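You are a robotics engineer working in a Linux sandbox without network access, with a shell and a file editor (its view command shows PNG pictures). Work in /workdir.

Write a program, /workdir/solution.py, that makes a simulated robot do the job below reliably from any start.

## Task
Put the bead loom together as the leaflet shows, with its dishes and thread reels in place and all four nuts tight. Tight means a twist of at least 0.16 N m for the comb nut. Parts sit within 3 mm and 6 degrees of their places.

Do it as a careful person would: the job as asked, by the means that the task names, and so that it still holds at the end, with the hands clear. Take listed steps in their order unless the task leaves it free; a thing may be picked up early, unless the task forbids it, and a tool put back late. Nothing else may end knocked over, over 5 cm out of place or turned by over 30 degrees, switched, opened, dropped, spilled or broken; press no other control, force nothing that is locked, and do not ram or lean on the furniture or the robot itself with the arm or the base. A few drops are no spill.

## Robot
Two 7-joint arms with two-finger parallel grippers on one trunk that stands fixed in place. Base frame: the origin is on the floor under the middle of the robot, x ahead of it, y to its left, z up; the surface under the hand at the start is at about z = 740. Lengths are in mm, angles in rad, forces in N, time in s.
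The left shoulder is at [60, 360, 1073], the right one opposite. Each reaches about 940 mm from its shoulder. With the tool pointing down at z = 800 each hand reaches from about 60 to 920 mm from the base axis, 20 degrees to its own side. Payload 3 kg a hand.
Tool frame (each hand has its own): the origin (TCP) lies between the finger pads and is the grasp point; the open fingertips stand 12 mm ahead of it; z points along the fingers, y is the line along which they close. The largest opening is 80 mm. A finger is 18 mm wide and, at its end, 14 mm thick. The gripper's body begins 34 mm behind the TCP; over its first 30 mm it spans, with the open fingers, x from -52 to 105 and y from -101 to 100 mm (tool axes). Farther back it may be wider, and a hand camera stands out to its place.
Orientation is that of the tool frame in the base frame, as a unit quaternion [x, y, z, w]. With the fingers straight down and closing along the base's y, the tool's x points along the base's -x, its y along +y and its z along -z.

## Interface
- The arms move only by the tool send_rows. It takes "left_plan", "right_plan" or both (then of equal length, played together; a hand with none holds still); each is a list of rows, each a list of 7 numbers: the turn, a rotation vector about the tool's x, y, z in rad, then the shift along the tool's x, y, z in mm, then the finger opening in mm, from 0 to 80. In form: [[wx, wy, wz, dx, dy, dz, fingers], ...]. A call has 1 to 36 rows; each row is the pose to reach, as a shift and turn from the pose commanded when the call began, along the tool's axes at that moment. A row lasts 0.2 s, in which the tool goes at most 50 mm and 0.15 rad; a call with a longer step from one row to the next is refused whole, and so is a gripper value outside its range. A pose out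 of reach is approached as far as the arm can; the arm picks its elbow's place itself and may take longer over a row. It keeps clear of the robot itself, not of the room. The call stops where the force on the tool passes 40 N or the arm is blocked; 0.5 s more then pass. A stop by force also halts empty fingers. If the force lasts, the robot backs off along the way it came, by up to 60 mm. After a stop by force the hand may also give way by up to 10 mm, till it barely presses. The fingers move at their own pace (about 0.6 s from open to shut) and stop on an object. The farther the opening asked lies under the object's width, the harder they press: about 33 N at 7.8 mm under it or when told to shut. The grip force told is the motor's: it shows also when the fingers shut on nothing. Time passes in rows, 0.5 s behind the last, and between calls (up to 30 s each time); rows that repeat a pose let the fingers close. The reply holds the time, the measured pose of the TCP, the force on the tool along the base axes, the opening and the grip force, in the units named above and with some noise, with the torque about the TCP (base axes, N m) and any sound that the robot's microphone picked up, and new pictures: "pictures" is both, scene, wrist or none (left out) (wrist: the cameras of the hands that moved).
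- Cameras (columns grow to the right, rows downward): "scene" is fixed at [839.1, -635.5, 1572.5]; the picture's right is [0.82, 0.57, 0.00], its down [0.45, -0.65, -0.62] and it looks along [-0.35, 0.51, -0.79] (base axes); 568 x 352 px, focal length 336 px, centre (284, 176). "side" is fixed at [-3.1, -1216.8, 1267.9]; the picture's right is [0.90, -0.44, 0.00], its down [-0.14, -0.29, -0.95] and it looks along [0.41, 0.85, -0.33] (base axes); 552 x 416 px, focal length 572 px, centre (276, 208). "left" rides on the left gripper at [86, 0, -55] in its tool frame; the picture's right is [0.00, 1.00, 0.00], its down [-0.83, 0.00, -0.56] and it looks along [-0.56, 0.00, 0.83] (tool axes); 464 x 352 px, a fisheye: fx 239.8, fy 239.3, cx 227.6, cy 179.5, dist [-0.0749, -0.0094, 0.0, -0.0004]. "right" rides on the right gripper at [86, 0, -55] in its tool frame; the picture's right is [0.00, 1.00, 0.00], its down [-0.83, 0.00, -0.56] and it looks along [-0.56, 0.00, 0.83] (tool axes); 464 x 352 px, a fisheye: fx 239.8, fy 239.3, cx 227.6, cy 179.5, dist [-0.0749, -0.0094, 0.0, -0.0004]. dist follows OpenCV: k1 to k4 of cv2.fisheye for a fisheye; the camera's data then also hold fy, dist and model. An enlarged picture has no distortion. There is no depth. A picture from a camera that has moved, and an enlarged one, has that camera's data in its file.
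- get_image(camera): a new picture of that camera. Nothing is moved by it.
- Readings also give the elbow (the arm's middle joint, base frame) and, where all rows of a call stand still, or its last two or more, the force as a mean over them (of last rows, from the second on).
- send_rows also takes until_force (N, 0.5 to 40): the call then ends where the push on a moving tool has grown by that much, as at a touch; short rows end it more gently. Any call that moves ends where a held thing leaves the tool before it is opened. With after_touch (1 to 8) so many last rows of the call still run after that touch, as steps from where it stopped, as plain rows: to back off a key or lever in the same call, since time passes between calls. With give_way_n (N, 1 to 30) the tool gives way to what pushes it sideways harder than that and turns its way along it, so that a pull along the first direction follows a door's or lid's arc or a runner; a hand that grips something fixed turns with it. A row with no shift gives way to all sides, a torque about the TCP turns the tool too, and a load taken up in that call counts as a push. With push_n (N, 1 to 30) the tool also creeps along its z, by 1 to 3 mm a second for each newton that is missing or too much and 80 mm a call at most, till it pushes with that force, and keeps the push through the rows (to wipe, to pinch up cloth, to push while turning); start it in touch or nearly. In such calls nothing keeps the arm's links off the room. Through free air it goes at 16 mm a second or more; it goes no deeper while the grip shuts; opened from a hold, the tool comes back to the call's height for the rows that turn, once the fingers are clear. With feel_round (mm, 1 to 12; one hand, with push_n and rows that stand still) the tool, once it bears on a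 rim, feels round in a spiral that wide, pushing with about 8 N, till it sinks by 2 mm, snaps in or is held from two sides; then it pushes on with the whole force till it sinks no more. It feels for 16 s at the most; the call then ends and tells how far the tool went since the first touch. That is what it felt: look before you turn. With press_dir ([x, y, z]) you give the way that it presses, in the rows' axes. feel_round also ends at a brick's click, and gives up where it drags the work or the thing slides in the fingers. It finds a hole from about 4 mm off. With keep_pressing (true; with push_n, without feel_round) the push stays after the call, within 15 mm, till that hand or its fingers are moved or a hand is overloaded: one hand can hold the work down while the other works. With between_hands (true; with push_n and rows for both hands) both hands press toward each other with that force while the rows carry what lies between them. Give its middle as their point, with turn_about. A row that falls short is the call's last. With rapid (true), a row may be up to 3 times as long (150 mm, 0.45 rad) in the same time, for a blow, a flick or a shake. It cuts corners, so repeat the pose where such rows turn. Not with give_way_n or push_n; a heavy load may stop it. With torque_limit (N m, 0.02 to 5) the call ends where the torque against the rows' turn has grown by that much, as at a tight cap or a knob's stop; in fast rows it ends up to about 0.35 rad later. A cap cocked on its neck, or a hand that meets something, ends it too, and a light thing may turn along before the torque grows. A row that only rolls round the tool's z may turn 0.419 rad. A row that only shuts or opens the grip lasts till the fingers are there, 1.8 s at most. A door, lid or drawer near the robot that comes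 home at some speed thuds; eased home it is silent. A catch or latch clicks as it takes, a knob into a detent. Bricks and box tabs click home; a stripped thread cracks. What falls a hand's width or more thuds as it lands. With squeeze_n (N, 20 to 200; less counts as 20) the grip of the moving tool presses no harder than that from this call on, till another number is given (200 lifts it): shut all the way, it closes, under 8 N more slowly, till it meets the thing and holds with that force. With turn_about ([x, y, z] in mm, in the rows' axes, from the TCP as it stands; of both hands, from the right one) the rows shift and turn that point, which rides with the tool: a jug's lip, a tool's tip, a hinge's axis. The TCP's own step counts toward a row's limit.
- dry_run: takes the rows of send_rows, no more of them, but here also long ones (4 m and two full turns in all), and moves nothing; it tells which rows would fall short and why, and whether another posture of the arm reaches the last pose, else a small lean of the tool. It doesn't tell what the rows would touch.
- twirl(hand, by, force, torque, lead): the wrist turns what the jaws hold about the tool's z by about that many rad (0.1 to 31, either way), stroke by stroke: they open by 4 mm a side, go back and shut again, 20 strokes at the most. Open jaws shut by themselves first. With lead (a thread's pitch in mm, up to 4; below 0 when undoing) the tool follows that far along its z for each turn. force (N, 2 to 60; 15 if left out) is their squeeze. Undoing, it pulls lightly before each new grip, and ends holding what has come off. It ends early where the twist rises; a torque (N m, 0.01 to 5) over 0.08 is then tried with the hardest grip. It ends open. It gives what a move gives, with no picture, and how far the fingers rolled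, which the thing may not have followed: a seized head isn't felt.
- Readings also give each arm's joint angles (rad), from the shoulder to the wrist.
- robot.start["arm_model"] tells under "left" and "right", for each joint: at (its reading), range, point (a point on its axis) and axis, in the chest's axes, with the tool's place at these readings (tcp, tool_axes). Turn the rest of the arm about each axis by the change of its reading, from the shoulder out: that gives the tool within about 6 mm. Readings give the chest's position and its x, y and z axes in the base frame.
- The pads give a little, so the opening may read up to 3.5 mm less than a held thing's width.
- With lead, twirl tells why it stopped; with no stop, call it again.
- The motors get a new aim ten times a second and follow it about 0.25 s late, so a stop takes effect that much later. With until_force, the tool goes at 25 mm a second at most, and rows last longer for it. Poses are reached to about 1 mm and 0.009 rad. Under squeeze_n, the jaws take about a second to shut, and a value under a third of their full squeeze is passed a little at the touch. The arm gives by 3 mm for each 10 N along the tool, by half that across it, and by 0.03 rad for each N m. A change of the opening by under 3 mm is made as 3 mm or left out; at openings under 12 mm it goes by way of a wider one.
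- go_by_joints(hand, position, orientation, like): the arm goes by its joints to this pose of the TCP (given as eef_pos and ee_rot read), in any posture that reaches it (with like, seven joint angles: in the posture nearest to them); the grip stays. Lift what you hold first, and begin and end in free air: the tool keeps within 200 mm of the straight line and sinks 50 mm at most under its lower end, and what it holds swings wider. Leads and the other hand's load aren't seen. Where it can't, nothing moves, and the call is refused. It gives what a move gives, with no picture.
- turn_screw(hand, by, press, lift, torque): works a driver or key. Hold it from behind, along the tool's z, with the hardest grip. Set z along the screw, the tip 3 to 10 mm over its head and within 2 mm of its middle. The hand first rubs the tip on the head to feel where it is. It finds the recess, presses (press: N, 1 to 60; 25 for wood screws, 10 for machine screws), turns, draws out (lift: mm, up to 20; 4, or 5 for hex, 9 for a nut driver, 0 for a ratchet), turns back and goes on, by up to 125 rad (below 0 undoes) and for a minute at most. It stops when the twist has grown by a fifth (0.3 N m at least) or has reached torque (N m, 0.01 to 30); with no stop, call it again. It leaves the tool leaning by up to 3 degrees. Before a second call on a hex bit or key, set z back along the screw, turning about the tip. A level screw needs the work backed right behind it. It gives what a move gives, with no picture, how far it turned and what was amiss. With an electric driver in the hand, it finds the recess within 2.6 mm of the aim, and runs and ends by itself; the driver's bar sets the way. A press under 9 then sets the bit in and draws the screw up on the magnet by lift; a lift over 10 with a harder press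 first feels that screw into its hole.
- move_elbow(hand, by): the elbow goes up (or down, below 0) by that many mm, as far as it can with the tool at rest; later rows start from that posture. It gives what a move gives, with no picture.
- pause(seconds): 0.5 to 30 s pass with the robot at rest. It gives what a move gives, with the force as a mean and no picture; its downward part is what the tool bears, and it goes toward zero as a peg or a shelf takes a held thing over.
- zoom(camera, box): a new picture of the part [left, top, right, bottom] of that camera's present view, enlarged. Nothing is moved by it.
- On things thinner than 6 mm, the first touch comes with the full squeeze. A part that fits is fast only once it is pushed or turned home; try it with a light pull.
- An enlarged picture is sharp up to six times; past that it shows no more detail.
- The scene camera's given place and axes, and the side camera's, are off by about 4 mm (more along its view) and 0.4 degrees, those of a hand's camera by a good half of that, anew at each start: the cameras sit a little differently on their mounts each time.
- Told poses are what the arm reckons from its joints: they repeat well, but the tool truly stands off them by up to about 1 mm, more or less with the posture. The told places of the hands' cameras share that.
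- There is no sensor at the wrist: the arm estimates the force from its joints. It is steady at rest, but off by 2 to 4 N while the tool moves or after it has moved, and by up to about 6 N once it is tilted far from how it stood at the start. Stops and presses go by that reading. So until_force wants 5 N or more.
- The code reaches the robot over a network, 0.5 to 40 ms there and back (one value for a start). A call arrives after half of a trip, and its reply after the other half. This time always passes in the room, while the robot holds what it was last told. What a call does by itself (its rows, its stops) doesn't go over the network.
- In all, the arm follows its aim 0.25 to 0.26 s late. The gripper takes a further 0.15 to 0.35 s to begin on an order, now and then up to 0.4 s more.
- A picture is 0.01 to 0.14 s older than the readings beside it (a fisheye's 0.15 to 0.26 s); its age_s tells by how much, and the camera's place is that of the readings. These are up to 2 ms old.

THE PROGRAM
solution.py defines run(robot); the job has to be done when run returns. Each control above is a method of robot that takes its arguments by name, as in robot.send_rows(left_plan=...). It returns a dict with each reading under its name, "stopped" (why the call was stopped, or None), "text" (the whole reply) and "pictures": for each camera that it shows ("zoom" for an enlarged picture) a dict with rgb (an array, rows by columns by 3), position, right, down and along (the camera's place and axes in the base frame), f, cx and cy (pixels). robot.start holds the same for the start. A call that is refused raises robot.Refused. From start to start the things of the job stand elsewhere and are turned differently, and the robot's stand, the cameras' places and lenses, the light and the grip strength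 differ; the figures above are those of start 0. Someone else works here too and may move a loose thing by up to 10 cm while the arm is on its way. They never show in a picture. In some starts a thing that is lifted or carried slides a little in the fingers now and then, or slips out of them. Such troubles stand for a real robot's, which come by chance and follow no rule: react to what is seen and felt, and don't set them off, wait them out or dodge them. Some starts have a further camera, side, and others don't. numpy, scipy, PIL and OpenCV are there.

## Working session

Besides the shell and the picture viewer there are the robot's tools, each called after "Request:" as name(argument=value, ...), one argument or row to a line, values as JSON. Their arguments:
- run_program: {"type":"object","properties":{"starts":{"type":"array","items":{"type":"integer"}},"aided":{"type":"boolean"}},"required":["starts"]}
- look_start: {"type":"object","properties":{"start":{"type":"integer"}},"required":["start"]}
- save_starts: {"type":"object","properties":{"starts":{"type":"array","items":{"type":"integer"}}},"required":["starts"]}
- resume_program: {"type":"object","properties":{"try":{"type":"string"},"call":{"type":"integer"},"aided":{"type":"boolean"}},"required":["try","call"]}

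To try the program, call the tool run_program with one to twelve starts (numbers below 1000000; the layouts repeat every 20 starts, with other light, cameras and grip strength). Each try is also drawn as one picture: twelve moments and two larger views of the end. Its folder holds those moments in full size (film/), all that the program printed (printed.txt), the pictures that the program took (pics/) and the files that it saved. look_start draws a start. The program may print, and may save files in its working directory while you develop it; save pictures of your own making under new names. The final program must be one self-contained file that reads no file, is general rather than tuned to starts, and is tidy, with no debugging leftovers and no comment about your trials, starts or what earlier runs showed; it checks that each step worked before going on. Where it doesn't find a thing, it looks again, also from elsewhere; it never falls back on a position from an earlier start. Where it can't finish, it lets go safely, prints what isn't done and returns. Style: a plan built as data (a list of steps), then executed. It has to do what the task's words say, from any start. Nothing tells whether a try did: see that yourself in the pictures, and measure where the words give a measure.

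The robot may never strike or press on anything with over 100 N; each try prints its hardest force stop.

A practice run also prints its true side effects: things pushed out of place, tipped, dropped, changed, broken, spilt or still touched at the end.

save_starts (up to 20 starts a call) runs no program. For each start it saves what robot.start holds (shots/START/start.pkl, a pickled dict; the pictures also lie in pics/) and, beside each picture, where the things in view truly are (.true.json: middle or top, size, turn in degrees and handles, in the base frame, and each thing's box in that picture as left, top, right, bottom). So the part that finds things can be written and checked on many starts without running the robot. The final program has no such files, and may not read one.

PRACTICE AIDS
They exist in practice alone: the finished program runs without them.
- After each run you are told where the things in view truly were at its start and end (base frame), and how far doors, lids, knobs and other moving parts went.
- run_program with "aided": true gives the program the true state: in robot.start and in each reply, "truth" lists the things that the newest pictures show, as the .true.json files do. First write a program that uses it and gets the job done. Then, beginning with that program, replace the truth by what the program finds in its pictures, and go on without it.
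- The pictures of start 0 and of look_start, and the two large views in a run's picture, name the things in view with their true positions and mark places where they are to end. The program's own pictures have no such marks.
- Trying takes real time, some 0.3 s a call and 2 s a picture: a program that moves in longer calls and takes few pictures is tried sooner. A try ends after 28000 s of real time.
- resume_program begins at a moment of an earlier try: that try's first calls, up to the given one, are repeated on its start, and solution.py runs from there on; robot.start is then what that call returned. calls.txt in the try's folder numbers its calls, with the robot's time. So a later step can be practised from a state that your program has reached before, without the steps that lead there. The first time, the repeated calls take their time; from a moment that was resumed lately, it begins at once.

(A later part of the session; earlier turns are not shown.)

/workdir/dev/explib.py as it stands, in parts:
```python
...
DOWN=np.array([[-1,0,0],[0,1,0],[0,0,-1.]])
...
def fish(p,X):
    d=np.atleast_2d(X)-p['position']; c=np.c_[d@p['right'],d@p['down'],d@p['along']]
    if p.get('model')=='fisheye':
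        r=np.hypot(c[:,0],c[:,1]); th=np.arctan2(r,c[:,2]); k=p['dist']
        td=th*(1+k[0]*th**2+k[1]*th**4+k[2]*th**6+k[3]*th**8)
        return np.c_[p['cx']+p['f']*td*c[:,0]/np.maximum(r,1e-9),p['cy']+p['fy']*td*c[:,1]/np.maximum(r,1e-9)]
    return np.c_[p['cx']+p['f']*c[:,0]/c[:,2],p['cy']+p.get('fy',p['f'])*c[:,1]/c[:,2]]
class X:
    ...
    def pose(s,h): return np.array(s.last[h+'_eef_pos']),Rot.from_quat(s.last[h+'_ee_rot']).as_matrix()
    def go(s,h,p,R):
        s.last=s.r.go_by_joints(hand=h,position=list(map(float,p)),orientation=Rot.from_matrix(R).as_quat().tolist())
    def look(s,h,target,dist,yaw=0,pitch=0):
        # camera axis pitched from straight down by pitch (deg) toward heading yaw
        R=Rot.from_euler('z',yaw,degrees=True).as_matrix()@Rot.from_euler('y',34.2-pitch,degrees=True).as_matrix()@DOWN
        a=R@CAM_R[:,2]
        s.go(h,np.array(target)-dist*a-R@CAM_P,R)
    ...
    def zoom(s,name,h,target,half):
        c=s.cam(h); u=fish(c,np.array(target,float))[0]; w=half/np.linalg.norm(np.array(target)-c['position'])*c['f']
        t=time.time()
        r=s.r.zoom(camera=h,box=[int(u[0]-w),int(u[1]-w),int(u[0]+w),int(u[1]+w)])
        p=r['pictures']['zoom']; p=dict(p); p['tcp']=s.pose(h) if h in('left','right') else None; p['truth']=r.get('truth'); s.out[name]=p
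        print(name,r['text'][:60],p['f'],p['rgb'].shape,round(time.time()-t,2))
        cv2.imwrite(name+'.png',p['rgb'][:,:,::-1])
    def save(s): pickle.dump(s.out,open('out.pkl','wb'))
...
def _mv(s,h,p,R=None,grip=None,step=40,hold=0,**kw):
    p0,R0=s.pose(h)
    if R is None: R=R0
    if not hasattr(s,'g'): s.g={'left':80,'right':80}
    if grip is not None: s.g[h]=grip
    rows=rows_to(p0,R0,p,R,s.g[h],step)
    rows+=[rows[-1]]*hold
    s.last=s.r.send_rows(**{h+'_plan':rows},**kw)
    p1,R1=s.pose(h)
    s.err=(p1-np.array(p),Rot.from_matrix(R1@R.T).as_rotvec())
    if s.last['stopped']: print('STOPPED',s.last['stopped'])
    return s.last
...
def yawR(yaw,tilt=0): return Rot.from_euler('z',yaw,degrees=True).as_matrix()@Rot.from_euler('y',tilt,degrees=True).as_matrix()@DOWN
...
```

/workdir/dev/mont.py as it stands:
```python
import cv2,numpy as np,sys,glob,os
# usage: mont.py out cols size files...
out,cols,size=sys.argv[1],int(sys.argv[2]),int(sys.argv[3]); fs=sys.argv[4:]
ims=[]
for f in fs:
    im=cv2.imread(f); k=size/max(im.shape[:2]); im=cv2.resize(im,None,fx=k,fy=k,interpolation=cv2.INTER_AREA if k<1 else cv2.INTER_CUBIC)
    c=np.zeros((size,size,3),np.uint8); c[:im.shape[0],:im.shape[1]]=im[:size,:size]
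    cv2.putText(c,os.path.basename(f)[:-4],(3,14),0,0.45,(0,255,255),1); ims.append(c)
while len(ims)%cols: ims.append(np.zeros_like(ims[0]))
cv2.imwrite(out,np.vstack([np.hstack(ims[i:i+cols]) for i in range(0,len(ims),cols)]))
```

```bash
cd /workdir; python3 - <<'E'
s=open('dev/explib.py').read()
s=s.replace("""    p0,R0=s.pose(h)
    if R is None: R=R0
    if not hasattr""","""    if not hasattr(s,'cmd'): s.cmd={}
    p0,R0=s.cmd.get(h) or s.pose(h)
    if R is None: R=R0
    s.cmd[h]=(np.array(p,float),R)
    if not hasattr""")
s=s.replace("    if s.last['stopped']: print('STOPPED',s.last['stopped'])","    if s.last['stopped']: print('STOPPED',s.last['stopped']); s.cmd[h]=None")
s=s.replace("box=[int(u[0]-w),int(u[1]-w),int(u[0]+w),int(u[1]+w)]","box=[max(0,int(u[0]-w)),max(0,int(u[1]-w)),min(c['rgb'].shape[1],int(u[0]+w)),min(c['rgb'].shape[0],int(u[1]+w))]")
s=s.replace("        print(name,r['text'][:60],p['f'],p['rgb'].shape,round(time.time()-t,2))\n","")
open('dev/explib.py','w').write(s)
E
cat dev/explib.py > solution.py; cat >> solution.py <<'E'
def run(robot):
    np.set_printoptions(precision=4,suppress=True)
    x=X(robot); h='right'
    x.mv('left',[450,450,1050],DOWN)
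    t=np.array([560,-100,950.])
    for i in range(3):
        x.mv(h,t,DOWN); print(x.last['clock'],x.err)
    for d in [0.2,0.2,0.2,0.2,0.2,-0.2,-0.2,-0.2,-0.2,1,-2,5,30]:
        t=t+[d,d,d]; x.mv(h,t,DOWN); print(d,x.last['clock'],x.err)
    for i in range(6):
        x.mv(h,t,DOWN,hold=3); print(x.last['clock'],x.err)
    for i in range(6):
        t=t+[0,0,-10];x.mv(h,t,DOWN,step=3); print('down',x.last['clock'],x.err)
    k=0
    for yaw,pitch,d in [(0,0,260),(0,34.2,300),(60,34.2,300),(120,34.2,300),(60,34.2,300),(-60,34.2,300),(0,15,230)]:
        x.look(h,[590,-65,770],d,yaw,pitch); print(x.err,x.last['right_joint angles'])
        for y in (-190,-65,60):
            x.zoom(f'b{k}',h,[590,y,775],62); k+=1
    x.go(h,[560,-100,950.],DOWN)
    x.zoom('fing',h,x.pose(h)[0],60)
    x.mv(h,[560,-100,950.],DOWN,grip=24,hold=4)
    x.zoom('fing24',h,x.pose(h)[0],30)
    x.mv(h,[560,-100,950.],DOWN,grip=80,hold=4)
    # right hand seen by the left camera
    x.mv(h,[500,-50,1000.],yawR(0))
    x.mv('left',[500,300,1050],yawR(-45,-25))
    x.mv('left',[500,260,1080],yawR(-90,-50))
    x.zoom('hand_y','left',[500,-50,1060],140)
    x.zoom('hand_y2','left',[500,-50,1020],60)
    x.mv(h,[500,-50,1000.],yawR(90))
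    x.zoom('hand_x','left',[500,-50,1060],140)
    x.zoom('hand_x2','left',[500,-50,1020],60)
    x.mv(h,[500,-50,1000.],yawR(0))
    x.mv(h,[500,-50,1000.],yawR(-80),grip=24)
    x.zoom('hand_mx','left',[500,-50,1060],140)
    x.zoom('hand_mx2','left',[500,-50,1020],60)
    x.save()
E
```

```text
(no output)
```

Request:
run_program(
  starts=[0],
  aided=true,
)

```text
start 0: the program ran to its end; ended at 72 s after 79 calls; force stops 0; side effects: none; picture: runs/005_start0/film.png
truly, at the start (base frame, mm): loom cheek middle [630.0, 153.0, 808.0], turned -90.0 degrees; loom cheek middle [630.0, 253.0, 808.0], turned -90.0 degrees; loom cheek middle [630.0, -282.0, 808.0], turned 90.0 degrees; loom cheek middle [630.0, -382.0, 808.0], turned 90.0 degrees; warp roller middle [475.0, 190.0, 772.0], turned 90.0 degrees; warp comb middle [475.0, 130.0, 768.0], turned -90.0 degrees; bead dish middle [384.0, -47.0, 759.0], turned -101.0 degrees; thread reel middle [505.0, -364.0, 768.0], turned 125.0 degrees; warp roller middle [475.0, -320.0, 772.0], turned 90.0 degrees; warp comb middle [475.0, -260.0, 768.0], turned -90.0 degrees; bead dish middle [672.0, -337.0, 763.0], turned -93.0 degrees; thread reel middle [591.0, 237.0, 768.0], turned 148.0 degrees; comb nut middle [535.0, 245.0, 759.0], turned -44.0 degrees; comb nut middle [396.0, 282.0, 759.0], turned 30.0 degrees; comb nut middle [427.0, -444.0, 751.0], turned 17.0 degrees; comb nut middle [649.0, -464.0, 747.0], turned -150.0 degrees
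truly, at the end (base frame, mm): loom cheek middle [630.0, 153.0, 808.0], turned -90.0 degrees; loom cheek middle [630.0, 253.0, 808.0], turned -90.0 degrees; loom cheek middle [630.0, -282.0, 808.0], turned 90.0 degrees; loom cheek middle [630.0, -382.0, 808.0], turned 90.0 degrees; warp roller middle [475.0, 190.0, 772.0], turned 90.0 degrees; warp comb middle [475.0, 130.0, 768.0], turned -90.0 degrees; bead dish middle [384.0, -47.0, 759.0], turned -101.0 degrees; thread reel middle [505.0, -364.0, 768.0], turned 125.0 degrees; warp roller middle [475.0, -320.0, 772.0], turned 90.0 degrees; warp comb middle [475.0, -260.0, 768.0], turned -90.0 degrees; bead dish middle [672.0, -337.0, 763.0], turned -93.0 degrees; thread reel middle [591.0, 237.0, 768.0], turned 148.0 degrees; comb nut middle [535.0, 245.0, 759.0], turned -44.0 degrees; comb nut middle [396.0, 282.0, 759.0], turned 30.0 degrees; comb nut middle [427.0, -444.0, 751.0], turned 17.0 degrees; comb nut middle [649.0, -464.0, 747.0], turned -150.0 degrees
 9.8 (array([-0.2, -0.5, -0.6]), array([ 0.   ,  0.002, -0.002]))
0.2 10.5 (array([ 0.4, -0. , -0.9]), array([ 0.   ,  0.002, -0.002]))
-0.2 11.2 (array([ 0.3, -0.1, -0.4]), array([ 0.   ,  0.002, -0.002]))
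-0.2 11.9 (array([ 0.5,  0.1, -0.2]), array([ 0.   ,  0.002, -0.002]))
-0.2 12.7 (array([ 0.1, -0.1,  0.1]), array([ 0.   ,  0.002, -0.002]))
-0.2 13.4 (array([0.3, 0.2, 0.2]), array([ 0.   ,  0.002, -0.002]))
1 14.1 (array([-0.1, -0.5, -1. ]), array([ 0.   ,  0.002, -0.002]))
-2 14.8 (array([-0.1, -1. , -0.5]), array([ 0.   ,  0.002, -0.002]))
5 15.5 (array([ 0.2, -0.4, -0.3]), array([ 0.   ,  0.002, -0.002]))
30 16.4 (array([ 0.2, -0.4, -0.4]), array([-0.002,  0.004, -0.002]))
17.7 (array([ 0.1, -0.7, -0.2]), array([ 0.   ,  0.002, -0.002]))
19.1 (array([ 0.1, -0.6, -0.3]), array([ 0.   ,  0.002, -0.002]))
20.4 (array([ 0.1, -0.7, -0.3]), array([ 0.   ,  0.002, -0.002]))
21.7 (array([ 0.1, -0.6, -0.3]), array([ 0.   ,  0.002, -0.002]))
23.0 (array([ 0.1, -0.7, -0.3]), array([ 0.   ,  0.002, -0.002]))
24.3 (array([ 0.1, -0.7, -0.3]), array([ 0.   ,  0.002, -0.002]))
down 25.6 (array([-0.1, -0.5, -0.2]), array([ 0.   ,  0.002, -0.002]))
down 26.9 (array([-0.1, -0.7, -0.2]), array([-0.002,  0.002, -0.002]))
down 28.2 (array([ 0.3, -0.3, -0.1]), array([ 0.   ,  0.002, -0.002]))
down 29.5 (array([ 0. , -0.5, -0.2]), array([-0.002,  0.002, -0.002]))
down 30.9 (array([ 0.1, -0.8, -0.2]), array([-0.002,  0.002, -0.002]))
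down 32.2 (array([ 0.3, -0.5, -0.4]), array([-0.002,  0.002, -0.002]))
(array([ 0.1795,  0.    , -0.1419]), array([-0.0056, -0.0002, -0.0046])) [0.225, 0.834, 0.279, 1.164, 0.052, 1.703, 0.469]
(array([-0.4, -0.3, -0.2]), array([-0.002, -0.004, -0.004])) [0.272, 0.108, 0.314, 2.241, -0.051, 0.798, 0.621]
(array([ 0.4   , -0.0663, -0.6   ]), array([ 0.001 , -0.0017, -0.0017])) [0.129, 0.115, 0.302, 2.232, -0.047, 0.799, -0.583]
(array([ 0.    , -0.4663, -0.5   ]), array([ 0.0003,  0.0045, -0.0028])) [0.03, 0.333, 0.365, 1.937, -0.148, 0.899, -1.62]
(array([-0.2   , -0.0663, -0.2   ]), array([-0.0017, -0.001 ,  0.    ])) [0.134, 0.113, 0.297, 2.234, -0.049, 0.801, -0.583]
(array([ 0.1   ,  0.0663, -0.3   ]), array([-0.0055, -0.0015, -0.0018])) [0.485, 0.311, 0.168, 1.95, -0.072, 0.888, 1.742]
(array([ 0.2877, -0.6   , -0.6159]), array([-0.0007,  0.0024, -0.0039])) [0.225, 0.553, 0.278, 1.693, 0.012, 1.213, 0.482]
STOPPED stopped in row 3 (left hand): the arm was blocked (forearm on something outside); the commanded pose is now the measured one
```

```bash
cd /workdir/runs/005_start0; head -8 printed.txt; python3 ../../dev/mont.py ../../v/b.png 4 440 hand_y.png hand_x.png hand_mx.png fing.png hand_y2.png hand_x2.png hand_mx2.png fing24.png b3.png b4.png b7.png film/11*.png
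```

```text
4.8 (array([-0.3, -1.3,  0. ]), array([ 0.   ,  0.002, -0.002]))
6.2 (array([0. , 0.3, 0.1]), array([ 0.   ,  0.002, -0.002]))
7.0 (array([0. , 0.2, 0. ]), array([ 0.   ,  0.002, -0.002]))
0.2 7.7 (array([-0.2, -0.1, -0.2]), array([ 0.   ,  0.002, -0.002]))
0.2 8.4 (array([-0.4, -0.3, -0.4]), array([ 0.   ,  0.002, -0.002]))
0.2 9.1 (array([-0. , -0.2, -0.4]), array([ 0.   ,  0.002, -0.002]))
0.2 9.8 (array([-0.2, -0.5, -0.6]), array([ 0.   ,  0.002, -0.002]))
0.2 10.5 (array([ 0.4, -0. , -0.9]), array([ 0.   ,  0.002, -0.002]))
```

View /workdir/v/b.png

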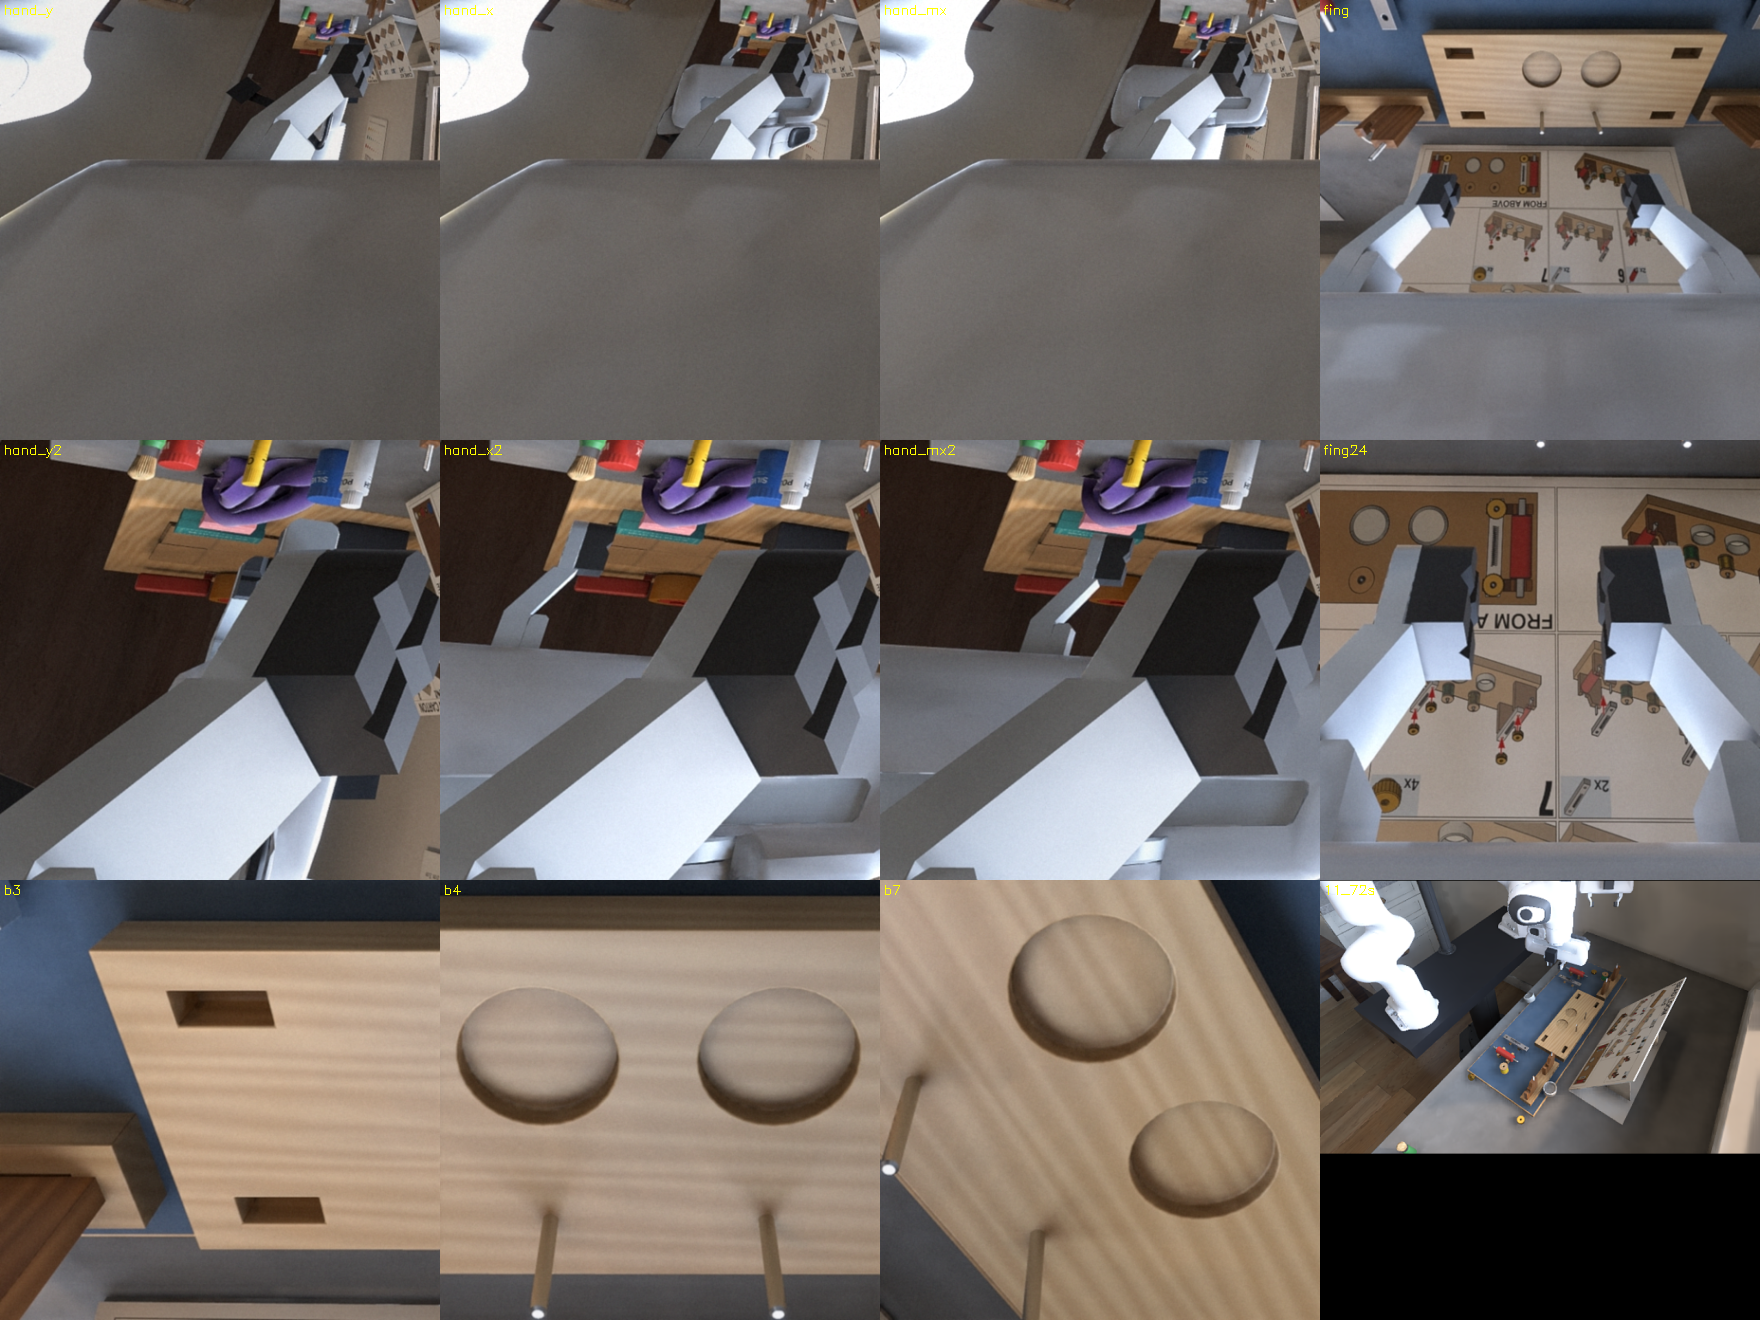

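```bash
cd /workdir; cat > dev/meas.py <<'E'
import numpy as np, cv2, pickle
from scipy.spatial.transform import Rotation as Rot
np.set_printoptions(precision=2,suppress=True,linewidth=160)
class V:
    def __init__(s,p,name=''):
        s.name=name; s.pic=p; s.rgb=p['rgb']; s.img=cv2.GaussianBlur(p['rgb'].astype(np.float32),(0,0),0.8)
        R=np.c_[p['right'],p['down'],p['along']]; s.R0=Rot.from_matrix(R).as_matrix(); s.p0=np.array(p['position'],float)
        s.f=p['f']; s.c=np.array([p['cx'],p['cy']])-0.5; s.set(np.zeros(6))
    def set(s,d): s.p=s.p0+s.R0@d[:3]; s.R=s.R0@Rot.from_rotvec(np.radians(d[3:])).as_matrix()
    def proj(s,X):
        c=(np.atleast_2d(X)-s.p)@s.R; return s.c+s.f*c[:,:2]/np.maximum(c[:,2:],1)
    def ray(s,uv):
        d=np.c_[(np.atleast_2d(uv)-s.c)/s.f,np.ones(len(np.atleast_2d(uv)))]@s.R.T; return d/np.linalg.norm(d,axis=1)[:,None]
    def hit(s,uv,n,d):
        r=s.ray(uv); n=np.array(n,float); return s.p+r*((d-s.p@n)/(r@n))[:,None]
def line(a,b,n=8):
    a=np.array(a,float);b=np.array(b,float); t=((np.arange(n)+.5)/n*.86+.07)[:,None]; return a+(b-a)*t,np.tile((b-a)/np.linalg.norm(b-a),(n,1))
def poly(P,n=8): return cat([line(P[i],P[(i+1)%len(P)],n) for i in range(len(P))])
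def rect(c,sx,sy,n=8): return poly([np.array(c,float)+[a*sx/2,b*sy/2,0] for a,b in((-1,-1),(1,-1),(1,1),(-1,1))],n)
def circ(c,r,n=32,a0=0,a1=360):
    a=np.radians(a0+(a1-a0)*(np.arange(n)+.5)/n); return np.array(c,float)+r*np.c_[np.cos(a),np.sin(a),0*a],np.c_[-np.sin(a),np.cos(a),0*a]
def limbs(c0,c1,r,eye,n=6):
    c0=np.array(c0,float);c1=np.array(c1,float);ax=(c1-c0)/np.linalg.norm(c1-c0); e=eye-c0; e=e-ax*(e@ax); d=np.linalg.norm(e); e/=d; s=np.cross(ax,e); k=r/d
    return cat([line(c0+o,c1+o,n) for o in (r*(k*e+g*np.sqrt(1-k*k)*s) for g in(1,-1))])
def cat(L): return np.vstack([l[0] for l in L]),np.vstack([l[1] for l in L])
def search(v,P,T,L):
    u=v.proj(P); t=v.proj(P+T*.1)-u; t/=np.linalg.norm(t,axis=1)[:,None]+1e-9; n=np.c_[-t[:,1],t[:,0]]
    s=np.arange(-L-1,L+1.01,.5)
    pr=0
    for k in(-2,-1,0,1,2):
        q=(u[:,None]+n[:,None]*s[None,:,None]+t[:,None]*k).astype(np.float32)
        pr=pr+cv2.remap(v.img,q[...,0],q[...,1],cv2.INTER_LINEAR,borderMode=cv2.BORDER_REPLICATE)/5
    g=np.linalg.norm(pr[:,2:]-pr[:,:-2],axis=2); s=s[1:-1]
    pk=(g[:,1:-1]>=g[:,2:])&(g[:,1:-1]>=g[:,:-2])
    i=np.argmax(pk*np.sqrt(g[:,1:-1])*np.exp(-.5*(s[1:-1]/(.8*L))**2),axis=1)+1; r=np.arange(len(u))
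    a,b,c=g[r,i-1],g[r,i],g[r,i+1]; off=s[i]+.25*np.clip((c-a)/np.maximum(2*b-a-c,1e-6),-1,1)
    h,w=v.img.shape[:2]
    ok=(u[:,0]>3)&(u[:,0]<w-4)&(u[:,1]>3)&(u[:,1]<h-4)&(b>3)&pk[r,i-1]
    return u+n*off[:,None],n,ok*np.minimum(b/12,1)
def fit(fn,x0,views,sig,Ls=(14,10,6,4,3,2,2),verbose=True):
    """fn(x,view)->(P,T); may call view.set"""
    x=np.array(x0,float); sig=np.array(sig,float)*np.ones(len(x))
    for L in Ls:
        M=[search(v,*fn(x,v),L) for v in views]
        def res(x): return np.concatenate([((v.proj(fn(x,v)[0])-m[0])*m[1]).sum(1) for v,m in zip(views,M)])
        w0=np.concatenate([m[2] for m in M])
        r=res(x); J=np.stack([(res(x+np.eye(len(x))[i]*1e-3)-r)/1e-3 for i in range(len(x))],1); dx=np.zeros(len(x))
        for it in range(6):
            e=r+J@dx; w=w0/(1+(e/(L*.25))**2)**2
            H=J.T@(J*w[:,None])+np.diag(1/sig**2); dx=-np.linalg.solve(H,J.T@(w*r)+(x-x0)/sig**2)
        x=x+dx
    e=res(x)[w0>0]
    if verbose: print('fit',x,'med',np.median(abs(e)).round(2),'inl',np.mean(abs(e)<1).round(2),len(e))
    return x
def draw(v,P,k=2):
    im=cv2.resize(v.rgb[:,:,::-1].copy(),None,fx=k,fy=k,interpolation=cv2.INTER_CUBIC)
    for u in v.proj(P):
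        if np.all(abs(u)<5000): cv2.circle(im,tuple(int(round(((a+.5)*k-.5)*8)) for a in u),8,(0,255,0),-1,cv2.LINE_AA,3)
    cv2.putText(im,v.name,(3,14),0,.5,(0,255,255),1)
    return im
def mont(ims,cols,path,size=None):
    if size: ims=[cv2.resize(i,(size,size),interpolation=cv2.INTER_AREA) for i in ims]
    ims=list(ims)
    while len(ims)%cols: ims.append(np.zeros_like(ims[0]))
    cv2.imwrite(path,np.vstack([np.hstack(ims[i:i+cols]) for i in range(0,len(ims),cols)]))
E
cat > dev/m1.py <<'E'
from meas import *
o=pickle.load(open('../runs/005_start0/out.pkl','rb'))
vs=[V(o[f'b{k}'],f'b{k}') for k in range(21)]
def fn(x,v):
    v.set(x[:6]); cx,cy,z,yaw,sx,sy,mx,my,a,b,dx,dy,dr,px,py,pr,ph=x[6:]
    L=[rect([0,0,0],sx,sy,30)]+[rect([i*mx,j*my,0],a,b,8) for i in(-1,1) for j in(-1,1)]+[circ([dx,j*dy,0],dr) for j in(-1,1)]
    R=Rot.from_euler('z',yaw,degrees=True).as_matrix(); c=np.array([cx,cy,z]); eye=R.T@(v.p-c)
    L+=[limbs([px,j*py,10],[px,j*py,ph-3],pr,eye) for j in(-1,1)]
    P,T=cat(L); return P@R.T+c,T@R.T
x0=[0]*6+[595,-65,770,0,124,320,42,126,12.6,30.6,-22,34,23,30,35,2.5,45]
x=fit(fn,x0,vs,[3,3,3,.3,.3,.3]+[20]*17,Ls=(20,16,14,10,8,6,4,3,2,2))
np.save('x_board.npy',x)
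mont([draw(v,fn(x,v)[0]) for v in [vs[i] for i in(0,1,4,5,7,10,16,20)]],4,'../v/a.png',464)
E
cd dev; python3 m1.py
```

```text
fit [  1.1   -1.39   0.69   0.22  -0.17  -0.01 594.56 -66.5  774.57  -0.2  122.99 317.88  41.76 124.26  12.78  30.66 -21.9   33.78  22.68  35.62  35.72   0.
  45.  ] med 0.33 inl 0.88 2270
```

View /workdir/v/a.png

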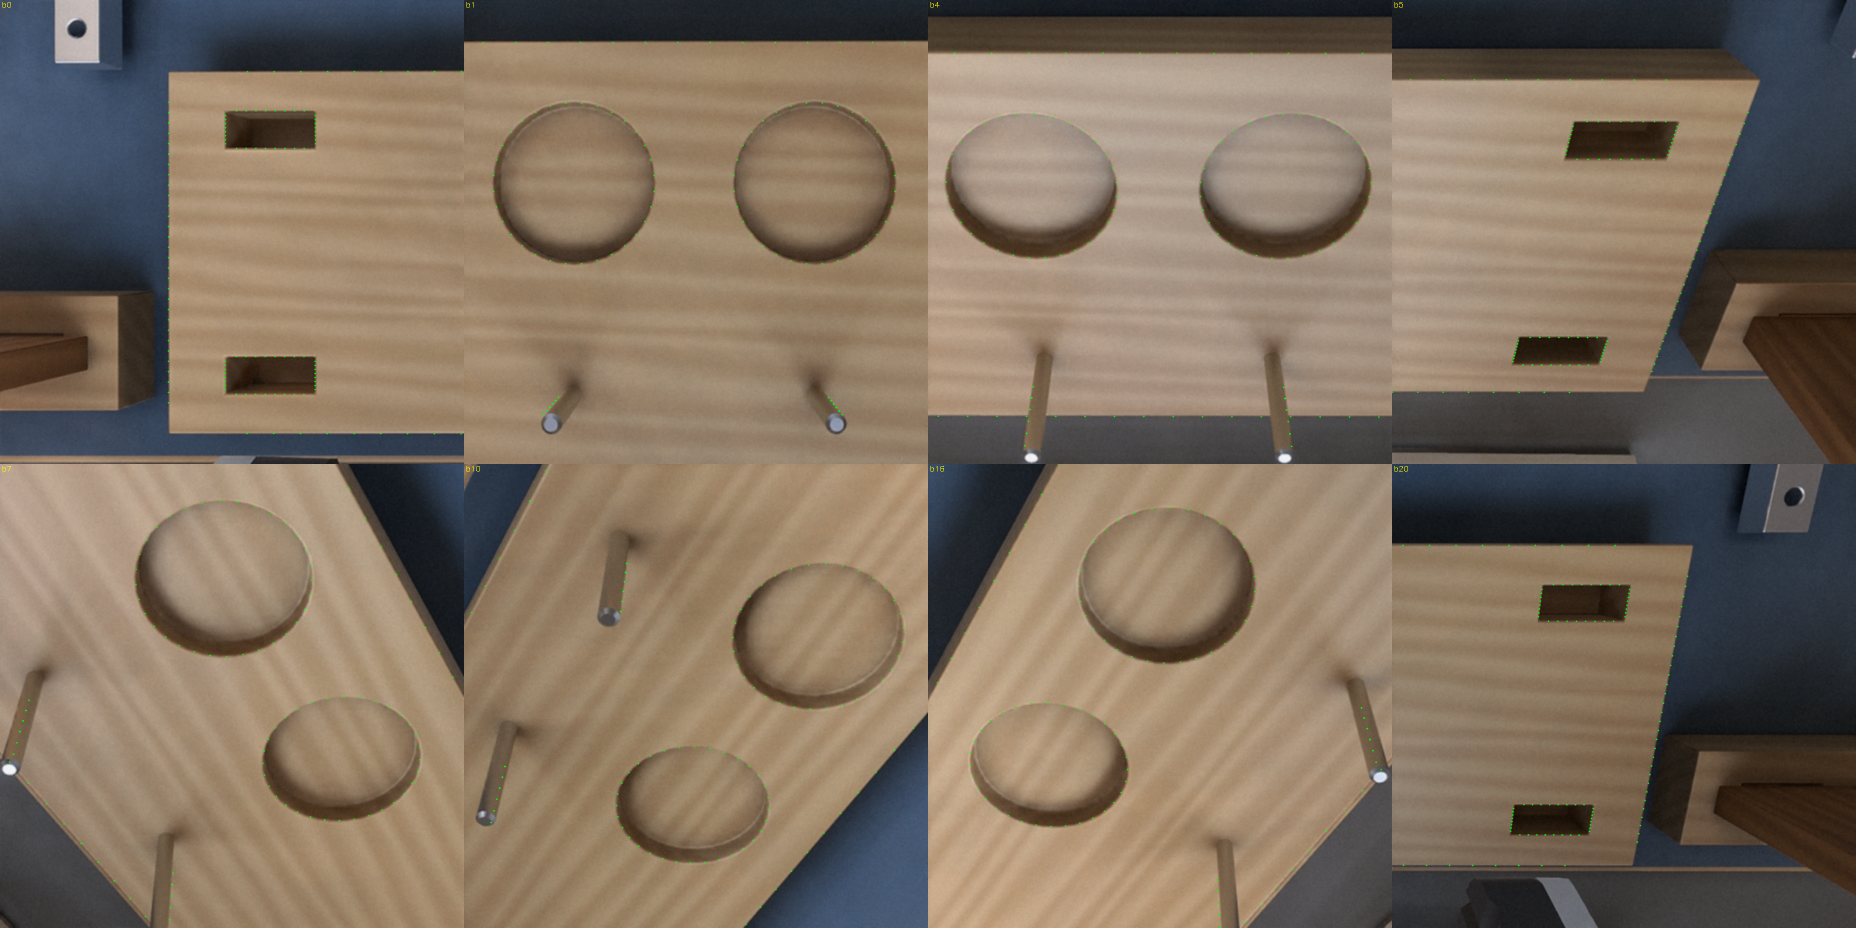

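```bash
cd /workdir/dev; cat > m1.py <<'E'
from meas import *
o=pickle.load(open('../runs/005_start0/out.pkl','rb'))
vs=[V(o[f'b{k}'],f'b{k}') for k in range(21)]
def fn(x,v):
    v.set(x[:6]); cx,cy,z,yaw,sx,sy,mx,my,a,b,dx,dy,dr,px,py,pr,ph,pt,dd,bt=x[6:]
    L=[rect([0,0,0],sx,sy,30)]+[rect([i*mx,j*my,0],a,b,8) for i in(-1,1) for j in(-1,1)]+[circ([dx,j*dy,0],dr) for j in(-1,1)]
    R=Rot.from_euler('z',yaw,degrees=True).as_matrix(); c=np.array([cx,cy,z]); eye=R.T@(v.p-c)
    L+=[limbs([px,j*py,10],[px,j*py,ph-3],pr,eye) for j in(-1,1)]+[circ([px,j*py,ph],pt,12) for j in(-1,1)]
    if v.name in('b3','b4','b5'): L+=[line([-sx/2,-150,-bt],[-sx/2,150,-bt],30)]+[circ([dx,j*dy,-dd],dr,10,-40,40) for j in(-1,1)]
    P,T=cat(L); return P@R.T+c,T@R.T
x0=[1.1,-1.4,.7,.22,-.17,0]+[594.6,-66.5,773,-.2,124,320,42,125,12.8,30.8,-22,34,22.8,36,34,2.5,45,1.8,7,22]
x=fit(fn,x0,vs,[3,3,3,.3,.3,.3]+[20]*5+[.001]+[20]*14,Ls=(14,10,8,6,4,3,2,2))
np.save('x_board.npy',x)
print(dict(zip('cx,cy,z,yaw,sx,sy,mx,my,a,b,dx,dy,dr,px,py,pr,ph,pt,dd,bt'.split(','),x[6:].round(2).tolist())))
mont([draw(v,fn(x,v)[0]) for v in [vs[i] for i in(1,4,10)]],3,'../v/a.png',600)
o=pickle.load(open('../runs/003_start0/out.pkl','rb'))
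def show(n,pts,n_,d):
    v=V(o[n]); v.set(x[:6]); print(n,v.hit(np.array(pts)*464/440,n_,d)-[x[6],x[7],0])
show('board',[(300,56),(300,291)],[0,0,1],752)
show('roller_top',[(200,50),(304,97),(341,97),(304,358),(341,358),(322,126),(322,329)],[0,0,1],771)
show('roller_top',[(131,169),(225,190),(131,264),(225,286),(287,173),(351,191),(287,264),(351,282)],[0,0,1],770)
show('roller_top',[(200,50)],[0,0,1],752)
show('nut',[(290,200),(400,5)],[0,0,1],750)
show('cheeks',[(62,145),(375,145),(68,190),(365,190)],[0,0,1],772)
E
python3 m1.py
```

```text
fit [  1.02  -1.46  -1.15   0.2   -0.16  -0.03 594.6  -66.54 774.68  -0.18 123.82 320.    42.05 125.04  12.86  30.86 -22.06  34.    22.83  37.9   34.05   2.49
  40.41   1.59  12.72  22.2 ] med 0.36 inl 0.89 2504
{'cx': 594.6, 'cy': -66.54, 'z': 774.68, 'yaw': -0.18, 'sx': 123.82, 'sy': 320.0, 'mx': 42.05, 'my': 125.04, 'a': 12.86, 'b': 30.86, 'dx': -22.06, 'dy': 34.0, 'dr': 22.83, 'px': 37.9, 'py': 34.05, 'pr': 2.49, 'ph': 40.41, 'pt': 1.59, 'dd': 12.72, 'bt': 22.2}
board [[-198.31   93.45  752.  ]
 [  75.99   93.98  752.  ]]
roller_top [[-192.95 -245.33  771.  ]
 [-173.71 -202.39  771.  ]
 [-173.76 -187.13  771.  ]
 [ -66.1  -202.08  771.  ]
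 [ -66.14 -186.82  771.  ]
 [-161.77 -194.93  771.  ]
 [ -78.07 -194.69  771.  ]]
roller_top [[-143.88 -273.83  770.  ]
 [-135.31 -234.9   770.  ]
 [-104.56 -273.7   770.  ]
 [ -95.57 -234.77  770.  ]
 [-142.43 -209.24  770.  ]
 [-135.06 -182.71  770.  ]
 [-104.75 -209.13  770.  ]
 [ -97.37 -182.61  770.  ]]
roller_top [[-198.85 -247.08  752.  ]]
nut [[-173.2  -368.9   750.  ]
 [-201.87 -355.44  750.  ]]
cheeks [[  15.54 -349.01  772.  ]
 [  14.61 -181.32  772.  ]
 [  54.21 -355.39  772.  ]
 [  53.08 -177.41  772.  ]]
```

View /workdir/v/a.png

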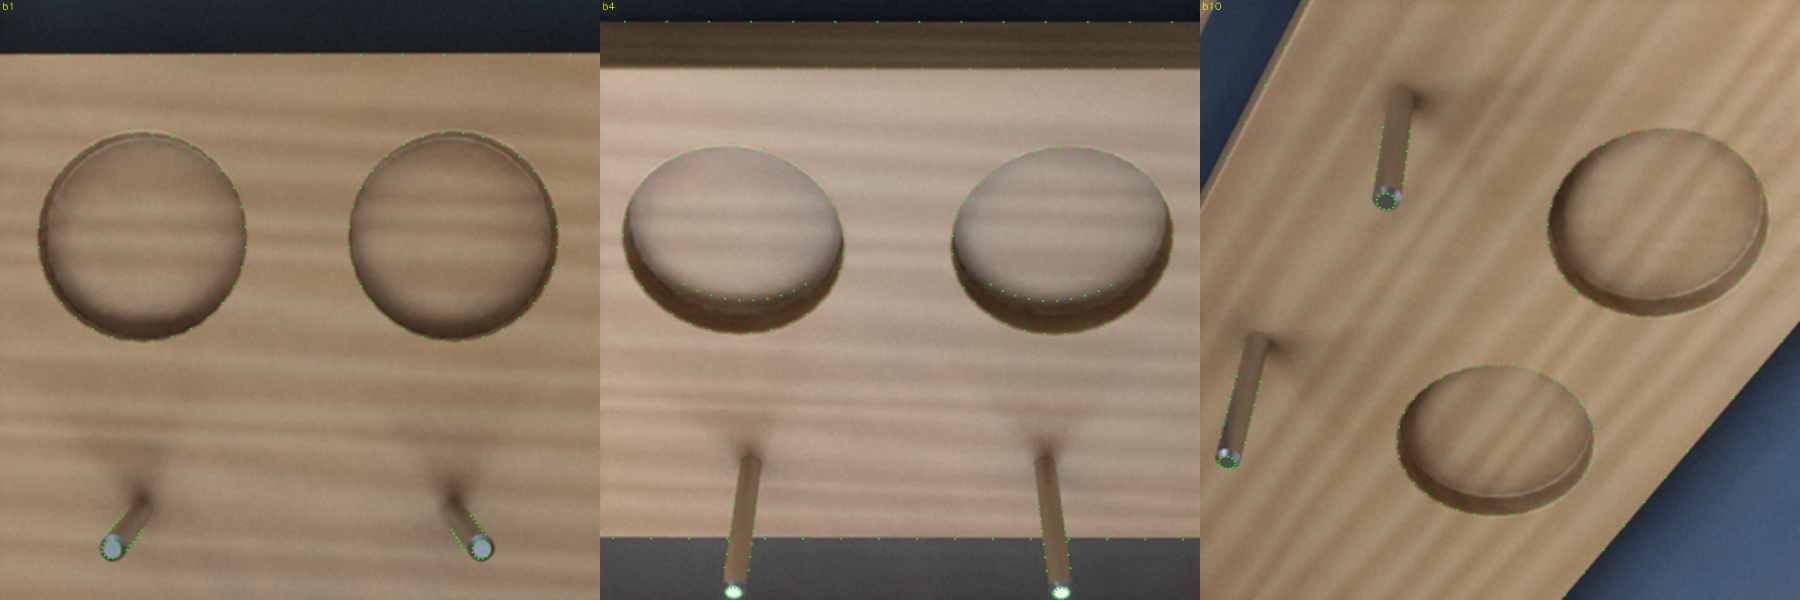

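```bash
cd /workdir/dev; cat >> meas.py <<'E'
def ortho(v,o,ex,ey,xr,yr,k=6,grid=10):
    """plane through o, picture right=ex, up=ey"""
    xs=np.arange(xr[0],xr[1],1/k); ys=np.arange(yr[1],yr[0],-1/k); X,Y=np.meshgrid(xs,ys)
    P=np.array(o,float)+X[...,None]*np.array(ex,float)+Y[...,None]*np.array(ey,float)
    u=v.proj(P.reshape(-1,3)).reshape(*X.shape,2).astype(np.float32)
    im=cv2.remap(v.rgb[:,:,::-1].copy(),u[...,0],u[...,1],cv2.INTER_CUBIC)
    for a in range(int(np.ceil(xr[0]/grid))*grid,int(xr[1]),grid):
        for b in range(int(np.ceil(yr[0]/grid))*grid,int(yr[1]),grid): cv2.drawMarker(im,(int((a-xr[0])*k),int((yr[1]-b)*k)),(0,255,0),cv2.MARKER_CROSS,5)
        cv2.putText(im,str(a),(int((a-xr[0])*k)-8,10),0,.35,(0,255,255),1)
    for b in range(int(np.ceil(yr[0]/grid))*grid,int(yr[1]),grid): cv2.putText(im,str(b),(0,int((yr[1]-b)*k)+3),0,.35,(0,255,255),1)
    return im
def hcat(ims,path):
    H=max(i.shape[0] for i in ims); cv2.imwrite(path,np.hstack([np.pad(i,((0,H-i.shape[0]),(0,4),(0,0))) for i in ims]))
E
cat > m2.py <<'E'
from meas import *
x=np.load('x_board.npy')
o=pickle.load(open('../runs/003_start0/out.pkl','rb'))
def v(n): w=V(o[n]); w.set(x[:6]); return w
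c=np.array([594.6,-66.5,774.6])
hcat([ortho(v('cheek1'),c+[29,-220,0],[0,1,0],[0,0,1],(-40,45),(-25,100),8),
 ortho(v('cheeks'),c+[35,-265,0],[0,1,0],[-1,0,0],(-100,100),(-30,30),4),
 ortho(v('roller_top'),c+[-120,-225,-3],[0,1,0],[-1,0,0],(-55,50),(-62,62),5)],'../v/a.png')
E
python3 m2.py
```

```text
(no output)
```

View /workdir/v/a.png

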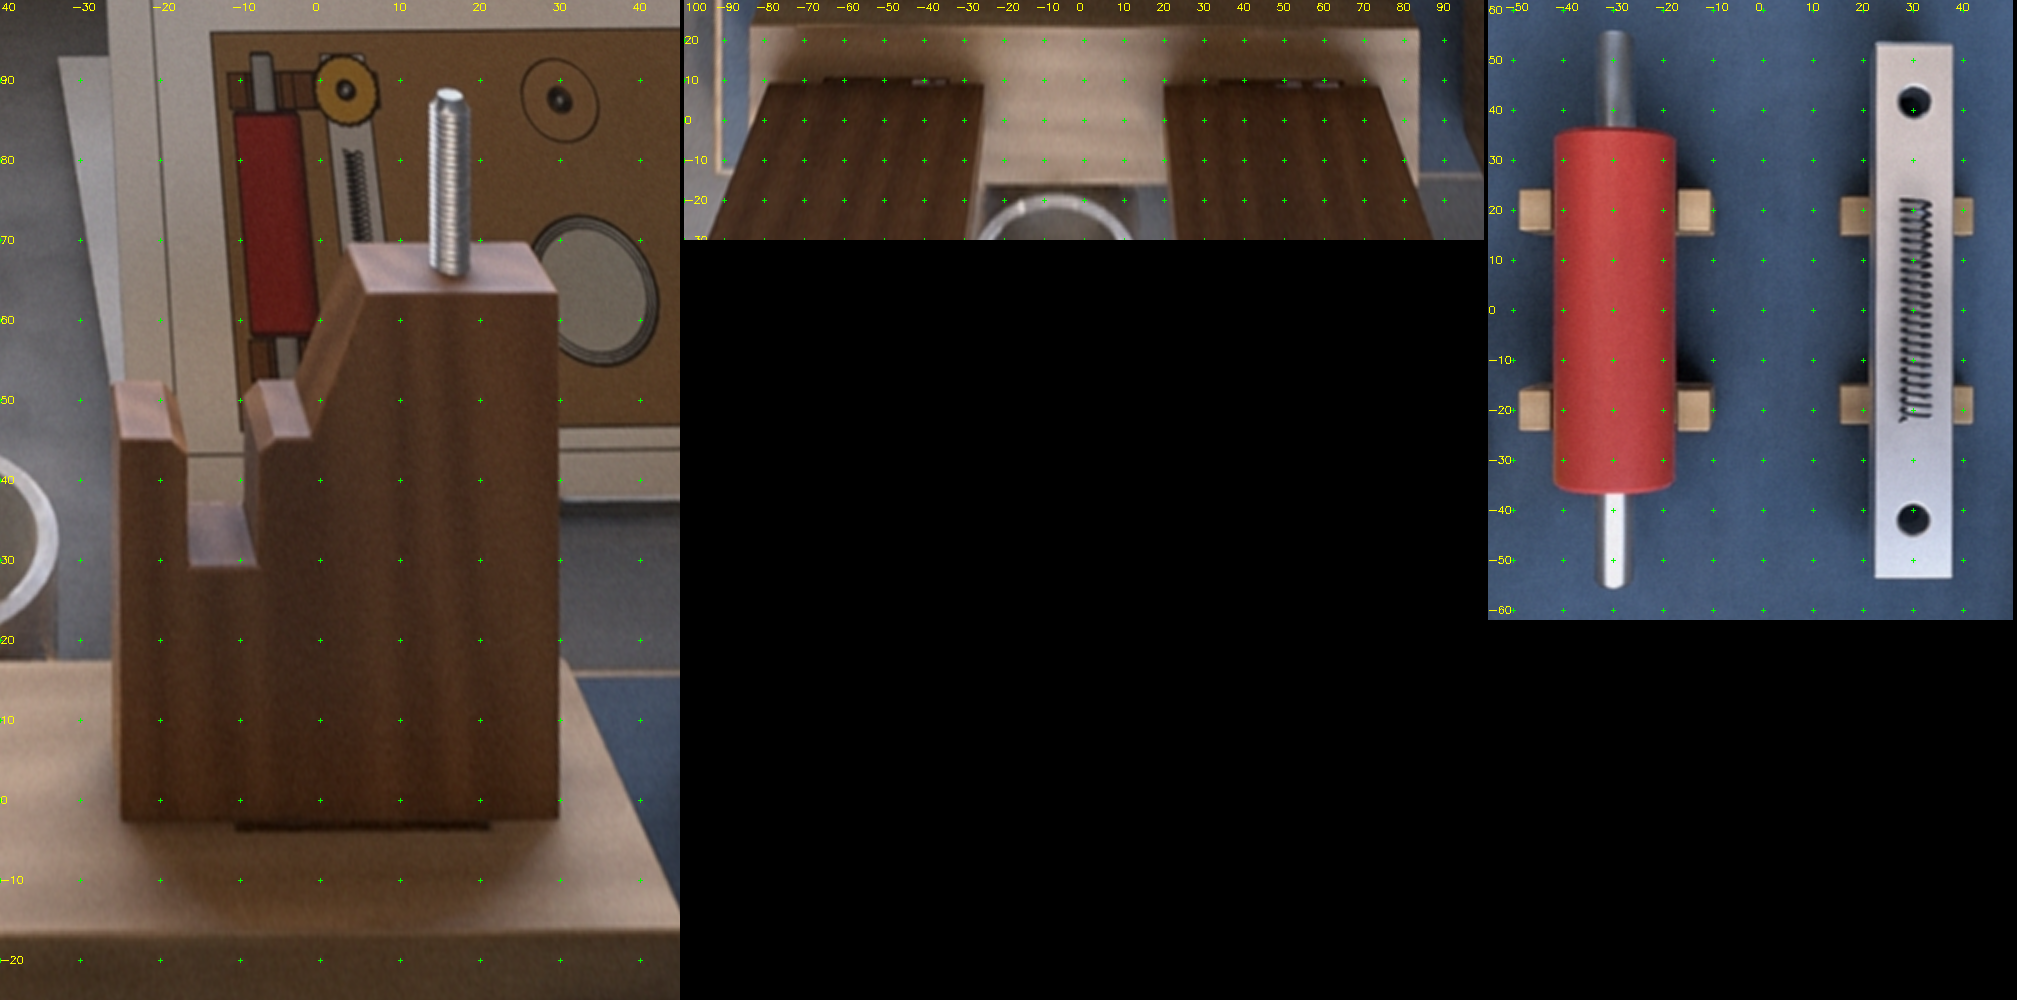

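```bash
cd /workdir; cat dev/explib.py > solution.py; cat >> solution.py <<'E'
def run(robot):
    np.set_printoptions(precision=3,suppress=True)
    x=X(robot); h='right'
    Rb=Rot.from_euler('z',-0.18,degrees=True).as_matrix()
    def B(a,b,z): return np.array([594.6,-66.5,0.6])+Rb@[a,b,z]
    x.mv('left',[400,400,1050],DOWN)
    # gripper outline against the wall
    for n,yaw in (('a',-25.9),('b',64.1)):
        x.mv(h,[420,-330,1000.],yawR(yaw),hold=2)
        x.zoom('gs_'+n,'side',[420,-330,1080],130)
        x.zoom('gs2_'+n,'side',[420,-330,1025],45)
    def tcp(): return x.pose(h)[0]
    R=yawR(90-.18)
    for k,(ys,xm) in enumerate([(-215,-42),(-315,42)]):
        x.go(h,B(35,ys+11,900),R); x.mv(h,B(35,ys+11,900),R,grip=26,hold=3)
        x.zoom(f'ch{k}_pre',h,B(35,ys,820),50)
        x.mv(h,B(35,ys+11,832),R,step=15,hold=2); x.info(h,'at cheek')
        x.mv(h,B(35,ys+11,832),R,grip=0); x.info(h,'shut')
        x.mv(h,B(35,ys+11,880),R,step=8); x.info(h,'lift')
        x.mv(h,B(35,ys+11,930),R,hold=1)
        x.zoom(f'ch{k}_hand',h,tcp()+[0,-15,-15],45)
        if k==0:
            x.zoom(f'ch_side','side',tcp()+[0,-15,-25],55)
            x.zoom(f'ch_scene','scene',tcp()+[0,-15,-25],55)
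        x.mv(h,B(xm,-125+11,930),R)
        x.mv(h,B(xm,-125+11,856),R,hold=2); x.info(h,'above')
        x.zoom(f'ch{k}_above',h,B(xm,-125,790),50)
        x.mv(h,B(xm,-125+11,831),R,step=2,until_force=8); x.info(h,'insert'); print(x.last['text'][-200:] if x.last['stopped'] else '')
        x.last=robot.send_rows(right_plan=[[0,0,0,0,0,0,0]]*5,push_n=12,feel_round=3); x.cmd[h]=None; x.info(h,'feel'); 
        x.mv(h,tcp(),R,grip=26,hold=2); x.info(h,'open')
        x.mv(h,B(xm,-125+11,930),R,step=20)
        print([t for t in robot.get_image(camera='scene')['truth'] if 'cheek' in t['name'] and t['centre'][1]<0])
    R=yawR(-.18)
    x.go(h,B(-120,-255,840),R); x.mv(h,B(-120,-255,840),R,grip=40,hold=3)
    x.mv(h,B(-120,-255,772),R,step=15,hold=2); x.info(h,'at roller')
    x.mv(h,B(-120,-255,772),R,grip=0); x.info(h,'shut')
    x.mv(h,B(-120,-255,900),R,step=20,hold=2); x.info(h,'lift')
    x.zoom('roller_hand',h,tcp(),50)
    x.mv(h,B(0,-142,900),R,hold=2)
    x.zoom('roller_above',h,B(-20,-135,830),60)
    x.save()
E
```

```text
(no output)
```

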